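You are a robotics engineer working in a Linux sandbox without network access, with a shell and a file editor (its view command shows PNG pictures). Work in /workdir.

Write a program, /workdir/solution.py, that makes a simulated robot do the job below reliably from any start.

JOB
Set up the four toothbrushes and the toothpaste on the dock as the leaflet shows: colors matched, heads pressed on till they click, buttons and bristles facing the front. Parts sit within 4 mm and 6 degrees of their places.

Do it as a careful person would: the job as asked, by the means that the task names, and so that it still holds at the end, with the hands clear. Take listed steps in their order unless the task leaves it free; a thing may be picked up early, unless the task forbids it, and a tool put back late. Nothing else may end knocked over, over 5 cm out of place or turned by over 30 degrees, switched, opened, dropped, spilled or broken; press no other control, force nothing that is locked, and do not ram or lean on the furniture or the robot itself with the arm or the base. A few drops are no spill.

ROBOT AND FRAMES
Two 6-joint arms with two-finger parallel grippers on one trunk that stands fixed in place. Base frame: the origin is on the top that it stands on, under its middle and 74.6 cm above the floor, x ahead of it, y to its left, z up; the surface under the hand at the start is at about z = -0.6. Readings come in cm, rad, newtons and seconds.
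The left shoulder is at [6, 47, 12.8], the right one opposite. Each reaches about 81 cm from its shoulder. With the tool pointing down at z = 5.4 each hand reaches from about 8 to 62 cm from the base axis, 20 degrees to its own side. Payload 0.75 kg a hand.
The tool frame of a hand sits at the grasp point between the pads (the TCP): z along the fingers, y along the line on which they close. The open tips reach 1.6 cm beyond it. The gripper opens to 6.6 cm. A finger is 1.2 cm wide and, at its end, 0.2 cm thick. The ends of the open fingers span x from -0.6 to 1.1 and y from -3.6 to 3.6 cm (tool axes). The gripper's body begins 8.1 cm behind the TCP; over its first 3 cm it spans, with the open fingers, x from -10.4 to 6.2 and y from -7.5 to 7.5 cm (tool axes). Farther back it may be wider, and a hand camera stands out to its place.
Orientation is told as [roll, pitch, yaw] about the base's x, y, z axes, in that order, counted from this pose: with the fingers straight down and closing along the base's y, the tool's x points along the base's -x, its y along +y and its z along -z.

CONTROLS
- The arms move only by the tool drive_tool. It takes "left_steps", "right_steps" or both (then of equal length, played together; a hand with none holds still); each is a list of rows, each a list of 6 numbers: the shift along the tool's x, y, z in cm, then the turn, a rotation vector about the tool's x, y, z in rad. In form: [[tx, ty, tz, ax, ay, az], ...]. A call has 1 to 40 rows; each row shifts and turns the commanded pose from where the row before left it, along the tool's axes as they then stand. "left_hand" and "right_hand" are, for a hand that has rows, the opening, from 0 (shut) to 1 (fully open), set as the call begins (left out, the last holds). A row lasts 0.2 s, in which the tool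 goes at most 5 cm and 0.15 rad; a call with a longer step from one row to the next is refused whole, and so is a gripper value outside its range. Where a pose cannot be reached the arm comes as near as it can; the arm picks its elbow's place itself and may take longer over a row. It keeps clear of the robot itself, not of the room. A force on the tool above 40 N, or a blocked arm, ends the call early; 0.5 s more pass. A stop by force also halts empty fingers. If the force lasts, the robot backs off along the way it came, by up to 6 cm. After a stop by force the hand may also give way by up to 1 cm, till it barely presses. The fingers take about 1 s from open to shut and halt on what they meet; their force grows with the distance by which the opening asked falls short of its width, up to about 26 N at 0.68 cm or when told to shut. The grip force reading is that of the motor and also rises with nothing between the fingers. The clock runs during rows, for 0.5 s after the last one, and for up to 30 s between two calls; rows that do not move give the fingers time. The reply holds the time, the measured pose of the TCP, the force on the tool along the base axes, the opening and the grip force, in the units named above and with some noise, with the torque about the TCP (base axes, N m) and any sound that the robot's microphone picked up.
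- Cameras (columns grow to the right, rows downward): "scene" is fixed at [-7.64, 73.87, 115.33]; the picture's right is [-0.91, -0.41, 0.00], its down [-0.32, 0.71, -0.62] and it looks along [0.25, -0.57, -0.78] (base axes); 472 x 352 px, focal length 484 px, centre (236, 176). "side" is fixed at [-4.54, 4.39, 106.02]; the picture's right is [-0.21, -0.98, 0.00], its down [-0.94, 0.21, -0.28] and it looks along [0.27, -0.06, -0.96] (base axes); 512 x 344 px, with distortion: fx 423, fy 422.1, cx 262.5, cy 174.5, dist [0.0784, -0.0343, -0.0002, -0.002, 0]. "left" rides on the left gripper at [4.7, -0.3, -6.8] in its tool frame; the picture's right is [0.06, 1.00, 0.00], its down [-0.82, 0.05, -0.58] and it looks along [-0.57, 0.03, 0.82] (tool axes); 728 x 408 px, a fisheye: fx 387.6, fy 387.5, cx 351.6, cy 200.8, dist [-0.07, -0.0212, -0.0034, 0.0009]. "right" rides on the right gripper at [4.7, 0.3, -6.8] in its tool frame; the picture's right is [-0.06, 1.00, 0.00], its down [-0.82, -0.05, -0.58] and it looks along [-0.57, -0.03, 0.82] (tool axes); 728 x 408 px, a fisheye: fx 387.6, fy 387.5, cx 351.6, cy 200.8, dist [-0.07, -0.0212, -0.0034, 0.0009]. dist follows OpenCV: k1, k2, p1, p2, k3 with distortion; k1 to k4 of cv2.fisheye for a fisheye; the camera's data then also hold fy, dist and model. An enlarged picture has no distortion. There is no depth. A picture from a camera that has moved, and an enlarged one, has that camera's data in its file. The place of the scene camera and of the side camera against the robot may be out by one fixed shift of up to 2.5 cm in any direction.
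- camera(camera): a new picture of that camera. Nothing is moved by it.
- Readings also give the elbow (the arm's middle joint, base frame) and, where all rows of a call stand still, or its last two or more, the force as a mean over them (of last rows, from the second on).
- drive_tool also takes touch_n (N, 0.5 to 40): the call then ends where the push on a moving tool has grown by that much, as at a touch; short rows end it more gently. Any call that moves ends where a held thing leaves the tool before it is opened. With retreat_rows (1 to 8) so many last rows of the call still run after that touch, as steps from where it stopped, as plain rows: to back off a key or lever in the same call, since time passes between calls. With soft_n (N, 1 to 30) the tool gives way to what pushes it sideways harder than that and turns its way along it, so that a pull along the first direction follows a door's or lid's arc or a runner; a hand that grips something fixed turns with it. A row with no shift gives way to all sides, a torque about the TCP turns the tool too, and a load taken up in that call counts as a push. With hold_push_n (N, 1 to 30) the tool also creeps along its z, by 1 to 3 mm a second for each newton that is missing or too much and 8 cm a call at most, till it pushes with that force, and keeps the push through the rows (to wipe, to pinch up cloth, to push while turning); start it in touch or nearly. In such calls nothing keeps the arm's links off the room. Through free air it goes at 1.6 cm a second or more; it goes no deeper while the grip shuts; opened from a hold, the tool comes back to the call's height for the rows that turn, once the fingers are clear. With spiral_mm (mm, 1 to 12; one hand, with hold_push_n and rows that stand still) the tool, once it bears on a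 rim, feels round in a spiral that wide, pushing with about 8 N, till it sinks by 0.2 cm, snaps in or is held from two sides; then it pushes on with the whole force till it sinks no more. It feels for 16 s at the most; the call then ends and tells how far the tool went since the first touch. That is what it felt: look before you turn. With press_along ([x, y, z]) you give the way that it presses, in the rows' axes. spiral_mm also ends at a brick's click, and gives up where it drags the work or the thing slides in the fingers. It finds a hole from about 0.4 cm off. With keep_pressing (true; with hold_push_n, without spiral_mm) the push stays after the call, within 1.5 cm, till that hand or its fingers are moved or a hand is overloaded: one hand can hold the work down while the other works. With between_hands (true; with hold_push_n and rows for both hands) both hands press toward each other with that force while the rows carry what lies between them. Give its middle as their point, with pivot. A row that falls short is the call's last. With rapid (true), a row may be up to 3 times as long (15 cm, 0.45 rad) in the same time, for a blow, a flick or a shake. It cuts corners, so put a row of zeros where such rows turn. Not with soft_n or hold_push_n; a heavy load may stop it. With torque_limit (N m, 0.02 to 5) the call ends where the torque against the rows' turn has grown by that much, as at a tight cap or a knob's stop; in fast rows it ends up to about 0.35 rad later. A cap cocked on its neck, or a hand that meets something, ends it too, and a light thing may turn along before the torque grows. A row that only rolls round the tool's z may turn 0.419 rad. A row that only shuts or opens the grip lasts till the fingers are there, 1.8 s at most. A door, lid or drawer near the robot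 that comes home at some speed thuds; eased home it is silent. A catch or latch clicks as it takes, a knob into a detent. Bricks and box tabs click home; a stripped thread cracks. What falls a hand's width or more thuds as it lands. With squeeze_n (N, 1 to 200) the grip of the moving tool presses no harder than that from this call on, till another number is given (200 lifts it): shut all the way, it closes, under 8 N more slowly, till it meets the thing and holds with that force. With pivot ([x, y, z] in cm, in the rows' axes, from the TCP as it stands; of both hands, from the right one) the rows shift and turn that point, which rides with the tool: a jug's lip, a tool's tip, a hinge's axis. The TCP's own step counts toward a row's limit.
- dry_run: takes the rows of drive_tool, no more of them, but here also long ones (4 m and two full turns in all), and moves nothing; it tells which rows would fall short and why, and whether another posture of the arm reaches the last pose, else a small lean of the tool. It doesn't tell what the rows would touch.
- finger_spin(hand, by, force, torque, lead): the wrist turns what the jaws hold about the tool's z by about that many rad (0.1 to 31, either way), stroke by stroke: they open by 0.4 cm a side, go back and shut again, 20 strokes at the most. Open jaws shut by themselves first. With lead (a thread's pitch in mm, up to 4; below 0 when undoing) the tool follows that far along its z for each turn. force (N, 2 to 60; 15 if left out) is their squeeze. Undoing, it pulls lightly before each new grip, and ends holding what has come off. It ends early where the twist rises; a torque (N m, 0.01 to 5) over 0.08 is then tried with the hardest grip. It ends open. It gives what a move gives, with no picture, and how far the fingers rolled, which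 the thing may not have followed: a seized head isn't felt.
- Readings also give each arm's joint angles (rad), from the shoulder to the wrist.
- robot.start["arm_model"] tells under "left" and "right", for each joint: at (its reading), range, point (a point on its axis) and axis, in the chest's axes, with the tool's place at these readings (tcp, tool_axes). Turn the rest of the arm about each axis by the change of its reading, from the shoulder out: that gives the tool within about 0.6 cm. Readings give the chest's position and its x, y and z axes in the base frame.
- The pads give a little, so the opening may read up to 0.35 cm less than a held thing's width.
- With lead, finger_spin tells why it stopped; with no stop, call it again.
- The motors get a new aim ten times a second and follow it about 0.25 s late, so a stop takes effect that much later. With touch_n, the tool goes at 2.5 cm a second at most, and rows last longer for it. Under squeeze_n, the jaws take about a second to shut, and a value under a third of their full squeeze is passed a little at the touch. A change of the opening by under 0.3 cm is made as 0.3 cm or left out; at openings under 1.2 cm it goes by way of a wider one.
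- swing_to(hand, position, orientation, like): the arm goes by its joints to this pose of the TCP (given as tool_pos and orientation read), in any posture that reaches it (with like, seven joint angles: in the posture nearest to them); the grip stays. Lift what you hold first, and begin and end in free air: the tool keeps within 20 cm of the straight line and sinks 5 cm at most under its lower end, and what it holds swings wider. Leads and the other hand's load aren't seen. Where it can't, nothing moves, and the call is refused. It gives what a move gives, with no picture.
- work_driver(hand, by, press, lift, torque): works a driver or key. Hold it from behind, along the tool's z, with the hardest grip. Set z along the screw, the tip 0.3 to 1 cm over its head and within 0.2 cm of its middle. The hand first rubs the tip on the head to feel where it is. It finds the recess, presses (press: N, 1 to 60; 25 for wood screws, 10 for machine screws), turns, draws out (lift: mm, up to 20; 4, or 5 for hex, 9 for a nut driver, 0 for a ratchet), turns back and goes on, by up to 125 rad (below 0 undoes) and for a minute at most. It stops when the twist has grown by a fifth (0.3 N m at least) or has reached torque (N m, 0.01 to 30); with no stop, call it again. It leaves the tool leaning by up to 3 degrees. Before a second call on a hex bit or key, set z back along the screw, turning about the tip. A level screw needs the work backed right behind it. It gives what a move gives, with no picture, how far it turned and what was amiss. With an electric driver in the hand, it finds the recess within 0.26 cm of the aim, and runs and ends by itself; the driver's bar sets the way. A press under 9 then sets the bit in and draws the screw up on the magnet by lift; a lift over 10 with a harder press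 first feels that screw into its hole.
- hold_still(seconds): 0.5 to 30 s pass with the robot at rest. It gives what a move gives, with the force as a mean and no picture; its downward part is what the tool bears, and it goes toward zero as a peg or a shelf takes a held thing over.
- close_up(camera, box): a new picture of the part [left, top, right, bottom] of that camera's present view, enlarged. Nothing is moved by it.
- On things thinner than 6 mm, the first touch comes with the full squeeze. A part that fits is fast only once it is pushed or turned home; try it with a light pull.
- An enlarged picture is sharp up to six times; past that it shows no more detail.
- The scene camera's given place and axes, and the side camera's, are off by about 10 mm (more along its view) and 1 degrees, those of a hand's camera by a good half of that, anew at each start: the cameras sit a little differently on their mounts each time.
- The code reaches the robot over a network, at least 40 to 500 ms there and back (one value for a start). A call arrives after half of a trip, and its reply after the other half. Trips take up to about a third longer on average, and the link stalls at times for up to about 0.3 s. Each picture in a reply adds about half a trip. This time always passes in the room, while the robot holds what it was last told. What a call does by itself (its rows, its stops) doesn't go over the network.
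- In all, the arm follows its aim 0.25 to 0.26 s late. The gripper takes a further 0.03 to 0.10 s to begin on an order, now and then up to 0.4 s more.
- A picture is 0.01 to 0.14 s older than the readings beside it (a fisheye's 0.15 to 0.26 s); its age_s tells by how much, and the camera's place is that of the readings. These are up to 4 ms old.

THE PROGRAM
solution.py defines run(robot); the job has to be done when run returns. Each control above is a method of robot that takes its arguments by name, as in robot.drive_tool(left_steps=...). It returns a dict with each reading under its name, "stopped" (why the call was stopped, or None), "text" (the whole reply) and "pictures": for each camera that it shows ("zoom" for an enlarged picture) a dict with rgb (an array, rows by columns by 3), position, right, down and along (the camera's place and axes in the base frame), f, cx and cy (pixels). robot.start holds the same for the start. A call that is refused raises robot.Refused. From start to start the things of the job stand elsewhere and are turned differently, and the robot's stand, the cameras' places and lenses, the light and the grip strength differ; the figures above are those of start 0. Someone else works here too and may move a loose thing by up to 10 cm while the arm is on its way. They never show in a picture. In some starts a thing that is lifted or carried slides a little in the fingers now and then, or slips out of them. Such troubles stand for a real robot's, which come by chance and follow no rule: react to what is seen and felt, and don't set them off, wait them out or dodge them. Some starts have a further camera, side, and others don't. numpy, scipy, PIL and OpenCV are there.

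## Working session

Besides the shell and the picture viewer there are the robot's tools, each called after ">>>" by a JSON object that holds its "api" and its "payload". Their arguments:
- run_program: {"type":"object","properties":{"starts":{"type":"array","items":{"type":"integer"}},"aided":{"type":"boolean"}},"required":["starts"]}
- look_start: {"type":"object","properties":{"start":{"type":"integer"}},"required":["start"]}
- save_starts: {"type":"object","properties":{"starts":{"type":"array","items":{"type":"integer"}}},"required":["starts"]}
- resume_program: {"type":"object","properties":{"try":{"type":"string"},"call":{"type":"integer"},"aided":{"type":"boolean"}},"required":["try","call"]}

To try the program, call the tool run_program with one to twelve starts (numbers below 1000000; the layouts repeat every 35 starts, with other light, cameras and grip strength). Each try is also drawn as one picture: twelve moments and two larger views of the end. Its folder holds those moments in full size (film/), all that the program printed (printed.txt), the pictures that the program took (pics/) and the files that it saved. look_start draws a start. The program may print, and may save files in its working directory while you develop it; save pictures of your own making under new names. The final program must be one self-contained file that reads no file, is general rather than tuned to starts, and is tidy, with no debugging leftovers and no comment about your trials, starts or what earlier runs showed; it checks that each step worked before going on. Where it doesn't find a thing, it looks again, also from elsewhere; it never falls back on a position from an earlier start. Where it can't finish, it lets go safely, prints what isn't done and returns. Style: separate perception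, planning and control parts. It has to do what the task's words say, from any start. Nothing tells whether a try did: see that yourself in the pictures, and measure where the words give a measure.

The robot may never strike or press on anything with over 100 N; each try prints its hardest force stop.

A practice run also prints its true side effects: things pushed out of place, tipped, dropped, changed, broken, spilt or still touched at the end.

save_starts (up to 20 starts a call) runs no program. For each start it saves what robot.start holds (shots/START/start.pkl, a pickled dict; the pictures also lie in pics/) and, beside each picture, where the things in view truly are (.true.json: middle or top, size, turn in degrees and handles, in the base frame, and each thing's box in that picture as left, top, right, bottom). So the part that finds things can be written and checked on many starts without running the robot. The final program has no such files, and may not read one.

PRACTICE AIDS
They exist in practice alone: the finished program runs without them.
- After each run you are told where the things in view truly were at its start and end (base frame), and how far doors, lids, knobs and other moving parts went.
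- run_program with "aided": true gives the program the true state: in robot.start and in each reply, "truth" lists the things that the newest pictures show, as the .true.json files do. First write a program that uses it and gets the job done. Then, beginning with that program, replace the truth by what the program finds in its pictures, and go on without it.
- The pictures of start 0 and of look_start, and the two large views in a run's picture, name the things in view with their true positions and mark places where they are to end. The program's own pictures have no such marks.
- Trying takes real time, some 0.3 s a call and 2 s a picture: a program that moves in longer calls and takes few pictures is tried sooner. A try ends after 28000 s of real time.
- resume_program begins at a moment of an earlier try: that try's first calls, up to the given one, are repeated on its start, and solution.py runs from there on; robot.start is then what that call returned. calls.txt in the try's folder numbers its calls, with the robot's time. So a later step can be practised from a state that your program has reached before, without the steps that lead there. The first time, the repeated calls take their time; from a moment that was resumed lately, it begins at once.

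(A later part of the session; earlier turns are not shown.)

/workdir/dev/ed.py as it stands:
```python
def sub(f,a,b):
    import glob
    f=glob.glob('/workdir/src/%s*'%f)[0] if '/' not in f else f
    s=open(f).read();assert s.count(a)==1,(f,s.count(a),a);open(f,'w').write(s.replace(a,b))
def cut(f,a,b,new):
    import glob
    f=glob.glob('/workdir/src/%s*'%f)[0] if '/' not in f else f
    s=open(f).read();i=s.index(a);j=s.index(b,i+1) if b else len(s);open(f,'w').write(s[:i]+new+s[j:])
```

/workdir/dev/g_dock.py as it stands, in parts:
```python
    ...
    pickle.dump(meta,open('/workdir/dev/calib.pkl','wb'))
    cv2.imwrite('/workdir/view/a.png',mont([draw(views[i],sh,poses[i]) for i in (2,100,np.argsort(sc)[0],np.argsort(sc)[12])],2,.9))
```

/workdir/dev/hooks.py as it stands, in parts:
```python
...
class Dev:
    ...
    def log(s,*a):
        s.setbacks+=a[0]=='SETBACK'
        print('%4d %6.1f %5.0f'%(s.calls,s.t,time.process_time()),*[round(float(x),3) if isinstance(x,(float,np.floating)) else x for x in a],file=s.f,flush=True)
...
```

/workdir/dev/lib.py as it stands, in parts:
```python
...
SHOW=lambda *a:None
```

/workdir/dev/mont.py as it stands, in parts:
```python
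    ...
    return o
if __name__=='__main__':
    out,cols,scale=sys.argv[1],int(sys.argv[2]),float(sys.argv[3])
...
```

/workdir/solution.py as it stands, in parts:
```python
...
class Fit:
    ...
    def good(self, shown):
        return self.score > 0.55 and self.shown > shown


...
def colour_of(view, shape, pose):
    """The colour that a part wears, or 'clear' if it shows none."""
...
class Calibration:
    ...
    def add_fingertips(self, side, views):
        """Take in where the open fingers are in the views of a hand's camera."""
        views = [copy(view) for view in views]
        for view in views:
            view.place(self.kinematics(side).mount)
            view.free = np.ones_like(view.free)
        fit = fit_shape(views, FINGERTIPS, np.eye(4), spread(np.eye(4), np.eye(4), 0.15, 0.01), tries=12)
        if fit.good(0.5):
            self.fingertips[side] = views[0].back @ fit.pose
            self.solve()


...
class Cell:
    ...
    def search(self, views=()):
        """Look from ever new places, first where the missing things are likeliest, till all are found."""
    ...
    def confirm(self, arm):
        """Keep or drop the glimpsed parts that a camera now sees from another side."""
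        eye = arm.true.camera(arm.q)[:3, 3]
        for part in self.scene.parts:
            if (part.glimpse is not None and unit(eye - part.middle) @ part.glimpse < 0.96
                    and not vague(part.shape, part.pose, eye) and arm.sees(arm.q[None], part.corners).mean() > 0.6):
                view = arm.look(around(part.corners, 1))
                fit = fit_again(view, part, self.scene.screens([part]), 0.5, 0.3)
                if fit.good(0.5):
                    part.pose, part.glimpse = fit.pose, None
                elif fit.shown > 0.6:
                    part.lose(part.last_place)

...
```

```bash
cd /workdir && ls -la . src dev | head -120; find runs -type f | wc -l; find shots -type f | wc -l; find /tmp -type f | head -20; wc -l solution.py
```

```text
.:
total 168
drwxr-xr-x   9 agent agent   4096 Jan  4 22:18 .
drwxr-xr-x  22 root  root    4096 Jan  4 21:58 ..
drwxr-xr-x   3 agent agent   4096 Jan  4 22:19 dev
drwxr-xr-x   2 agent agent   4096 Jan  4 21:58 pics
drwxr-xr-x 185 agent agent   4096 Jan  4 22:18 runs
drwxr-xr-x  56 agent agent   4096 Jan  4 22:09 shots
-rw-r--r--   1 agent agent 125091 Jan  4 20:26 solution.py
drwxr-xr-x   2 agent agent   4096 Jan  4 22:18 src
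drwxr-xr-x   3 agent agent   4096 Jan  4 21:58 start0
drwxr-xr-x   2 agent agent   4096 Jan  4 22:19 view

dev:
total 908
drwxr-xr-x 3 agent agent   4096 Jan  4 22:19 .
drwxr-xr-x 9 agent agent   4096 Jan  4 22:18 ..
drwxr-xr-x 2 agent agent   4096 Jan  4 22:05 __pycache__
-rw-r--r-- 1 agent agent  83542 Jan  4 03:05 body.pkl
-rw-r--r-- 1 agent agent    708 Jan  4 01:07 build.py
-rw-r--r-- 1 agent agent  97807 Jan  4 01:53 c4.pkl
-rw-r--r-- 1 agent agent   1052 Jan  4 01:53 c4.py
-rw-r--r-- 1 agent agent   1920 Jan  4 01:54 c5.py
-rw-r--r-- 1 agent agent 108864 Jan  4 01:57 c6.pkl
-rw-r--r-- 1 agent agent   2798 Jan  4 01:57 c6.py
-rw-r--r-- 1 agent agent   4262 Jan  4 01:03 cal.pkl
-rw-r--r-- 1 agent agent   2670 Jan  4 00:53 cal1.py
-rw-r--r-- 1 agent agent   1229 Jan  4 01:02 cal2.py
-rw-r--r-- 1 agent agent   2667 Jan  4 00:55 cal3.py
-rw-r--r-- 1 agent agent 279660 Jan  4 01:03 calib.pkl
-rw-r--r-- 1 agent agent    381 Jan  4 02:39 cp.py
-rw-r--r-- 1 agent agent    679 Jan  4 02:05 e_all.py
-rw-r--r-- 1 agent agent   1314 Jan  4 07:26 e_dry.py
-rw-r--r-- 1 agent agent    586 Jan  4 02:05 e_find.py
-rw-r--r-- 1 agent agent   1412 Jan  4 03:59 e_fr.py
-rw-r--r-- 1 agent agent   1317 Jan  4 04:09 e_fr2.py
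-rw-r--r-- 1 agent agent   5609 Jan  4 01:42 e_h.py
-rw-r--r-- 1 agent agent    301 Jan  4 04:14 e_step.py
-rw-r--r-- 1 agent agent    484 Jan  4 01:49 e_survey.py
-rw-r--r-- 1 agent agent   1268 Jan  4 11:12 e_x.py
-rw-r--r-- 1 agent agent    392 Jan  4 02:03 ed.py
-rw-r--r-- 1 agent agent    671 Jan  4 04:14 fin.py
-rw-r--r-- 1 agent agent   2581 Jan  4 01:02 g_dock.py
-rw-r--r-- 1 agent agent   1641 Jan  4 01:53 g_fing.py
-rw-r--r-- 1 agent agent    579 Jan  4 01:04 g_hand.py
-rw-r--r-- 1 agent agent   1772 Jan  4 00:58 g_handle.py
-rw-r--r-- 1 agent agent   1712 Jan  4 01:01 g_head.py
-rw-r--r-- 1 agent agent   2564 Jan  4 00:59 g_parts.py
-rw-r--r-- 1 agent agent   5932 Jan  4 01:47 geo.py
-rw-r--r-- 1 agent agent   4149 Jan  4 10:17 hooks.py
-rw-r--r-- 1 agent agent   3238 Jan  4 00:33 k0.py
-rw-r--r-- 1 agent agent    849 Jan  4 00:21 layouts.py
-rw-r--r-- 1 agent agent    278 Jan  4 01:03 leaf10.pkl
-rw-r--r-- 1 agent agent    278 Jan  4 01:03 leaf5.pkl
-rw-r--r-- 1 agent agent 129272 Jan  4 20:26 lib.py
-rw-r--r-- 1 agent agent      8 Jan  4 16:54 limit.txt
-rw-r--r-- 1 agent agent    677 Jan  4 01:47 m0.py
-rw-r--r-- 1 agent agent   1471 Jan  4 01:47 m1.py
-rw-r--r-- 1 agent agent   1055 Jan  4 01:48 m2.py
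-rw-r--r-- 1 agent agent    415 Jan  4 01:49 m3.py
-rw-r--r-- 1 agent agent   3206 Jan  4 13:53 mock.py
-rw-r--r-- 1 agent agent    841 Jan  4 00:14 mont.py
-rw-r--r-- 1 agent agent     37 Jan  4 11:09 resume.txt
-rw-r--r-- 1 agent agent      2 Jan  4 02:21 steps.txt
-rw-r--r-- 1 agent agent   1659 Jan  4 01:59 sv.py
-rw-r--r-- 1 agent agent    985 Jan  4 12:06 t.py
-rw-r--r-- 1 agent agent    685 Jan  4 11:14 t2.py
-rw-r--r-- 1 agent agent   1572 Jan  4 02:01 t3.py
-rw-r--r-- 1 agent agent    929 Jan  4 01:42 tr.py
-rw-r--r-- 1 agent agent   1609 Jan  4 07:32 why.py

src:
total 160
drwxr-xr-x 2 agent agent  4096 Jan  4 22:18 .
drwxr-xr-x 9 agent agent  4096 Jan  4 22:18 ..
-rw-r--r-- 1 agent agent  4012 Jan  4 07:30 00_geometry.py
-rw-r--r-- 1 agent agent  4630 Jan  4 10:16 05_arm.py
-rw-r--r-- 1 agent agent  7638 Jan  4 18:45 10_shapes.py
-rw-r--r-- 1 agent agent 13222 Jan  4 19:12 15_models.py
-rw-r--r-- 1 agent agent  5624 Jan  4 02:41 20_view.py
-rw-r--r-- 1 agent agent  4645 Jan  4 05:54 30_fit.py
-rw-r--r-- 1 agent agent  4906 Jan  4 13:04 35_search.py
-rw-r--r-- 1 agent agent  7060 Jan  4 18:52 37_detect.py
-rw-r--r-- 1 agent agent  3446 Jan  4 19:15 38_spin.py
-rw-r--r-- 1 agent agent  3486 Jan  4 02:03 39_calibration.py
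-rw-r--r-- 1 agent agent  7351 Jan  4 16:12 50_paths.py
-rw-r--r-- 1 agent agent 11676 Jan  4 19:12 55_grasps.py
-rw-r--r-- 1 agent agent 10820 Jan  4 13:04 70_control.py
-rw-r--r-- 1 agent agent 20828 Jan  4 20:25 80_job.py
-rw-r--r-- 1 agent agent 19860 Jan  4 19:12 90_job.py
5071
637
/tmp/b
/tmp/src_before_glide/00_geometry.py
/tmp/src_before_glide/70_control.py
/tmp/src_before_glide/80_job.py
/tmp/src_before_glide/90_job.py
/tmp/src_before_glide/30_fit.py
/tmp/src_before_glide/10_shapes.py
/tmp/src_before_glide/20_view.py
/tmp/src_before_glide/05_arm.py
/tmp/src_before_glide/39_calibration.py
/tmp/src_before_glide/55_grasps.py
/tmp/src_before_glide/50_paths.py
/tmp/src_before_glide/15_models.py
/tmp/src_before_glide/37_detect.py
/tmp/src_before_glide/38_spin.py
/tmp/src_before_glide/35_search.py
/tmp/src_before_gate/00_geometry.py
/tmp/src_before_gate/70_control.py
/tmp/src_before_gate/80_job.py
/tmp/src_before_gate/90_job.py
2441 solution.pyfind: ‘/tmp/bash_tool_70713bf0-94e9-4c1e-9ed7-bdd46631ebed’: Permission denied
find: ‘/tmp/line_io_timeout_responses/own’: Permission denied
```

```bash
cd /workdir && cp solution.py dev/solution_054.py && cp -r src dev/src_054 && cat dev/build.py && python3 dev/build.py final && cmp solution.py dev/solution_054.py && echo "build identical"; sleep 45; find runs -type f | wc -l; ls dev | wc -l; for d in runs/*; do n=$(find $d -type f | wc -l); [ $n -gt 0 ] && echo -n "$(basename $d):$n "; done; echo
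```

```text
import glob,sys,re
src='\n\n'.join(open(f).read() for f in sorted(glob.glob('/workdir/src/*.py')))
open('/workdir/dev/lib.py','w').write(src+'\nLOG=lambda *a:None\nSHOW=lambda *a:None\n')
if 'final' in sys.argv: open('/workdir/solution.py','w').write(re.sub(r'(?m)^ *(LOG|SHOW)\(.*\n','',src))
elif len(sys.argv)>1:
    open('/workdir/solution.py','w').write(src.replace('def run(robot)','def run_job(robot)')+'\n\n'+open('/workdir/dev/'+sys.argv[1]+'.py').read()+'''
def run(robot):
    import sys,traceback;sys.path.insert(0,'/workdir/dev');import hooks
    dev=hooks.Dev(robot,globals())
    try: experiment(dev)
    except Exception: LOG(traceback.format_exc());print(traceback.format_exc()[-300:])
''')
build identical
5071
55
003_start5:4 004_start5:4 006_start0:4 006_start10:4 006_start23:4 006_start5:4 007_start0:23 007_start10:4 007_start5:25 008_start10:5 008_start23:5 009_start0:5 010_start0:6 011_start13:6 011_start19:6 011_start28:6 011_start5:6 011_start6:6 011_start7:6 011_start8:6 012_start0:82 012_start15:82 012_start21:82 013_start15:81 014_start15:58 015_start15:10 016_start15:75 017_start15:41 018_start15:6 019_start12:7 019_start20:7 019_start28:5 019_start31:5 019_start5:7 019_start6:7 019_start7:7 019_start8:7 020_start28:260 020_start31:109 020_start5:114 021_start5:115 022_start5:241 023_start15:330 023_start28:379 023_start31:246 023_start5:365 024_start0:7 025_start15:727 025_start28:157 025_start31:790 025_start5:155 026_start31:6 027_start31:7 028_start31:5 029_start31:6 030_start31:6 031_start31:6 032_start15:76 032_start28:84 032_start31:86 032_start5:86 
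```

```bash
cd /workdir && PYTHONPATH=dev python3 - <<'E'
from ed import sub,cut
sub('80','''        """Keep or drop the glimpsed parts that a camera now sees from another side."""
''','''        """Keep the glimpsed parts that have the same place and colour from the side where a camera now is."""
''')
sub('80','''                if fit.good(0.5):
                    part.pose, part.glimpse = fit.pose, None
''','''                if fit.good(0.5) and colour_of(view, part.shape, fit.pose) == part.colour:
                    part.pose, part.glimpse = fit.pose, None
''')
E
cat > dev/lint.py <<'E'
import ast,builtins,re,collections
s=open('/workdir/solution.py').read();t=ast.parse(s)
loads={n.id for n in ast.walk(t) if isinstance(n,ast.Name) and isinstance(n.ctx,ast.Load)}
top=[n.name for n in t.body if isinstance(n,(ast.FunctionDef,ast.ClassDef))]
for n in t.body:
    if isinstance(n,ast.Assign): top+=[m.id for x in n.targets for m in ast.walk(x) if isinstance(m,ast.Name)]
    if isinstance(n,(ast.Import,ast.ImportFrom)): top+=[a.asname or a.name for a in n.names]
print('unused top',[x for x in top if x not in loads],'twice',[k for k,v in collections.Counter(top).items() if v>1])
A=lambda c:{n.attr for n in ast.walk(t) if isinstance(n,ast.Attribute) and isinstance(n.ctx,c)}
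print('unused attrs',A(ast.Store)-A(ast.Load))
meth=[f for c in t.body if isinstance(c,ast.ClassDef) for f in c.body if isinstance(f,ast.FunctionDef)]
print('unused methods',[f.name for f in meth if f.name not in A(ast.Load) and not f.name.startswith('__')])
for f in meth+[n for n in t.body if isinstance(n,ast.FunctionDef)]:
    st={n.id for n in ast.walk(f) if isinstance(n,ast.Name) and isinstance(n.ctx,ast.Store)}|{a.arg for a in ast.walk(f) if isinstance(a,ast.arg)}|{n.name for n in ast.walk(f) if isinstance(n,(ast.FunctionDef,ast.ExceptHandler)) and n is not f and n.name}
    ld={n.id for n in ast.walk(f) if isinstance(n,ast.Name) and isinstance(n.ctx,ast.Load)}
    if ld-st-set(top)-set(dir(builtins)): print('UNDEFINED',f.name,ld-st-set(top)-set(dir(builtins)))
    if st-ld-{'_','self'}: print('unused local',f.name,st-ld-{'_','self'})
    if f.end_lineno-f.lineno>30: print('long',f.name,f.end_lineno-f.lineno)
L=s.splitlines();print(len(L),'lines; over 120:',[i+1 for i,l in enumerate(L) if len(l)>120],re.findall(r'LOG|SHOW|DEV\b|truth|open\(|pickle|/workdir',s))
E
cat > dev/pm.py <<'E'
"""pm.py RUN from to [cols] [size] [step]: montage of the program's own pictures"""
import glob,cv2,numpy as np,sys
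def pics(run): return sorted((int(p.split('/')[-1].split('_')[0]),p) for p in glob.glob(f'/workdir/runs/{run}/pics/*_zoom.png'))
def sheet(files,cols=8,size=200,out='/workdir/view/a.png'):
    ims=[]
    for n,p in files:
        im=cv2.imread(p);k=size/max(im.shape[:2]);im=cv2.resize(im,None,fx=k,fy=k,interpolation=cv2.INTER_AREA);c=np.zeros((size+2,size+2,3),np.uint8);c[:im.shape[0],:im.shape[1]]=im
        cv2.putText(c,str(n),(3,14),0,.5,(0,0,0),3);cv2.putText(c,str(n),(3,14),0,.5,(0,255,255),1);ims.append(c)
    ims+=[0*ims[0]]*(-len(ims)%cols)
    cv2.imwrite(out,np.vstack([np.hstack(ims[i:i+cols]) for i in range(0,len(ims),cols)]))
if __name__=='__main__':
    a=[int(x) for x in sys.argv[2:]]+[8,200,1][len(sys.argv)-4:]
    sheet([f for f in pics(sys.argv[1]) if a[0]<=f[0]<=a[1]][::a[4]],a[2],a[3])
E
cat > dev/vm.py <<'E'
"""vm.py RUN from to [cols] [size] [step]: montage of a dev run's marked views"""
from pm import *
a=[int(x) for x in sys.argv[2:]]+[8,200,1][len(sys.argv)-4:]
F=sorted((int(p.split('/')[-1][1:5]),p) for p in glob.glob(f'/workdir/runs/{sys.argv[1]}/v*.jpg'))
sheet([f for f in F if a[0]<=f[0]<=a[1]][::a[4]],a[2],a[3])
E
cat > dev/covlog.py <<'E'
import glob,re,sys
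for f in sorted(glob.glob('/workdir/runs/%s_*/log.txt'%sys.argv[1])):
    o='';h=''
    for l in open(f):
        if m:=re.search(r'on seat clear cover \S+ \S+ \(array\(\[([^\]]*)\]',l): z=float(m[1].split(',')[2]);o+='_' if z<.25 else '(%.1f)'%z
        elif 'on seat clear' in l: o+='?'
        elif m:=re.search(r'SHAKE.*pitch (\d+)',l): o+='S'+m[1]
        elif 'PICK clear' in l: o+=' P'
        elif 'SETBACK' in l: o+='[%s:%s]'%(l[:4].strip(),l[26:].strip())
        elif 'Error' in l: o+=l
        elif m:=re.search(r'  skew (\S+) handle (\S+) (\w+).* z (\S+)',l): h+=' %.0f/%.0f%s%s'%(float(m[1]),float(m[2]),'' if m[3]=='True' else '?','.' if float(m[4])<.3 else '')
        elif re.search('DONE .* head',l): h+=' |'
    print(f.split('/')[3],h,'\n  ',o)
E
python3 dev/build.py final && python3 dev/lint.py; cat dev/hooks.py dev/e_find.py dev/limit.txt dev/steps.txt; cat dev/resume.txt
```

```text
unused top ['run'] twice []
unused attrs set()
unused methods []
long path 31
2441 lines; over 120: [] []
"""development hooks: logging and saving of views"""
import sys,pickle,time,traceback,numpy as np,cv2
np.set_printoptions(precision=3,suppress=True,linewidth=200)
class Dev:
    def __init__(s,robot,G):
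        s.f=open('log.txt','a');s.G=G;s.n=0;s.line_up=True;s.setbacks=0;s.limit=eval(open('/workdir/dev/limit.txt').read());s.odd=None;s.t=0;s.truth=robot.start.get('truth');s.calls=0;s.robot=robot;s.start=robot.start;s.Refused=robot.Refused
        G['LOG']=s.log;G['SHOW']=s.show;G['DEV']=s
    def __getattr__(s,name):
        def call(**k):
            s.calls+=1;r=getattr(s.robot,name)(**k);s.t=r.get('time_s',s.t);s.truth=r.get('truth',s.truth);s.last=r
            odd=[l for l in r['text'].split('\n') if l.strip() and not l.startswith(('stops so far','time_s','left_','right_','chest ','right joints','left joints'))]
            if odd and odd!=getattr(s,'odd',None) and name!='close_up' or 'ound' in r['text'] and name=='close_up' and 'round' not in r['text']: s.log('ODD',name,odd)
            if s.t>s.limit[0] or s.setbacks>s.limit[1]: s.limit=(9e9,9e9);raise SystemError('dev limit')
            return r
        return call
    def log(s,*a):
        s.setbacks+=a[0]=='SETBACK'
        print('%4d %6.1f %5.0f'%(s.calls,s.t,time.process_time()),*[round(float(x),3) if isinstance(x,(float,np.floating)) else x for x in a],file=s.f,flush=True)
    def show(s,tag,view,*pairs):
        same=getattr(s,'shown',None) is view if 'shown' in vars(s) else False
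        im=s.im=s.im if same else view.rgb[...,::-1].copy();s.shown=view
        for (shape,pose),col in zip(pairs,[(0,255,0),(0,0,255),(255,255,0),(0,255,255)]*9):
            if pose is None: continue
            e,_=s.G['visible_edges'](view,shape,pose,())
            for u in view.project(s.G['apply'](pose,e[:,:3])): cv2.circle(im,tuple(int(a) for a in np.round(u*8)),10,col,-1,cv2.LINE_AA,3)
        cv2.drawContours(im,cv2.findContours(view.free,cv2.RETR_LIST,cv2.CHAIN_APPROX_SIMPLE)[0],-1,(255,0,255),1)
        cv2.imwrite('v%04d_%s.jpg'%(s.calls,tag.replace(' ','_')),im)
        pickle.dump((s.pack(view),[(a.name,b) for a,b in pairs],s.truth),open('v%04d.pkl'%s.calls,'wb'))
    def pack(s,v): return dict(rgb=cv2.imencode('.png',v.rgb)[1],free=cv2.imencode('.png',v.free)[1],f=v.f,centre=v.centre,pose=v.pose,q=getattr(v,'q',None),side=getattr(v,'side',None),white=v.white)
    def save(s,obj,tag=''):
        """checkpoint: pickle with shapes, robot and classes by name"""
        G=s.G;names={id(v):k for k,v in G.items() if isinstance(v,G['Shape']) or (isinstance(v,type) and v.__module__==G['Shape'].__module__)}
        class P(pickle.Pickler):
            def persistent_id(p,o):
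                if o is s: return 'DEV'
                if id(o) in names: return names[id(o)]
                if isinstance(o,np.ndarray) and o.dtype==np.uint8 and o.size>1e5: return ('im',cv2.imencode('.jpg' if o.ndim==3 else '.png',o,[cv2.IMWRITE_JPEG_QUALITY,98] if o.ndim==3 else [])[1].tobytes())
        with open('cp%04d.pkl'%s.calls,'wb') as f: P(f).dump((s.calls,obj))
        s.log('CHECKPOINT',tag)
    def load(s):
        import os
        if s.start.get('time_s',1)==0: return None
        s.calls,obj=restore(open('/workdir/dev/resume.txt').read().strip(),s.G);return obj
def restore(path,G):
    class U(pickle.Unpickler):
        def persistent_load(u,k): return G.get(k) if isinstance(k,str) else cv2.imdecode(np.frombuffer(k[1],np.uint8),-1)
    return U(open(path,'rb')).load()
def compare(s,thing,pose):
    """truth minus estimate, for aided runs"""
    G=s.G
    if not s.truth or vars(s).get('W') is None: return ''
    key={'head':'brush head','cover':'head cover'}.get(thing.shape.name,thing.shape.name)
    m=(pose@G['up'](thing.shape.height/2))[:3,3];T=[(G['apply'](s.W,np.array([t['centre']]))[0]-m,t) for t in s.truth if key in t['name']]
    T=[a for a in T if G['norm'](a[0])<2]
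    if not T: return ''
    d,t=T[0];return '| T %s tilt %s'%(d.round(2),t['tilt'])+(' dyaw %.1f'%np.degrees(G['wrap'](np.radians(t['yaw'])+G['yaw_of'](s.W)-G['yaw_of'](pose))) if t['tilt']<10 and key in('brush head','handle','dock') else '')
Dev.compare=compare
def setup(robot):
    c=DEV.load()
    if c: DEV.W=c.W;return c
    c=Job(robot);c.wake();views=c.calibrate();c.W=None
    if robot.start.get('truth'):
        d=[t for t in robot.start['truth'] if 'dock' in t['name']][0];c.W=c.scene.dock.pose@inverse(upright(*d['centre'][:2],d['yaw']*DEG,d['centre'][2]-2.1))
    DEV.W=c.W
    try: c.search(views)
    finally:
        for p in c.scene.parts: LOG('FOUND',p.name,*([p.middle.round(1),round(tilt_of(p.pose)/DEG),DEV.compare(p,p.pose)] if p.pose is not None else []))
    DEV.save(c,'setup');return c
def experiment(robot): setup(robot)
7000,25
5
/workdir/runs/042_start22/cp0103.pkl
```

```bash
cd /workdir && cp solution.py dev/solution_055.py && python3 dev/build.py e_step
```

```text
(no output)
```

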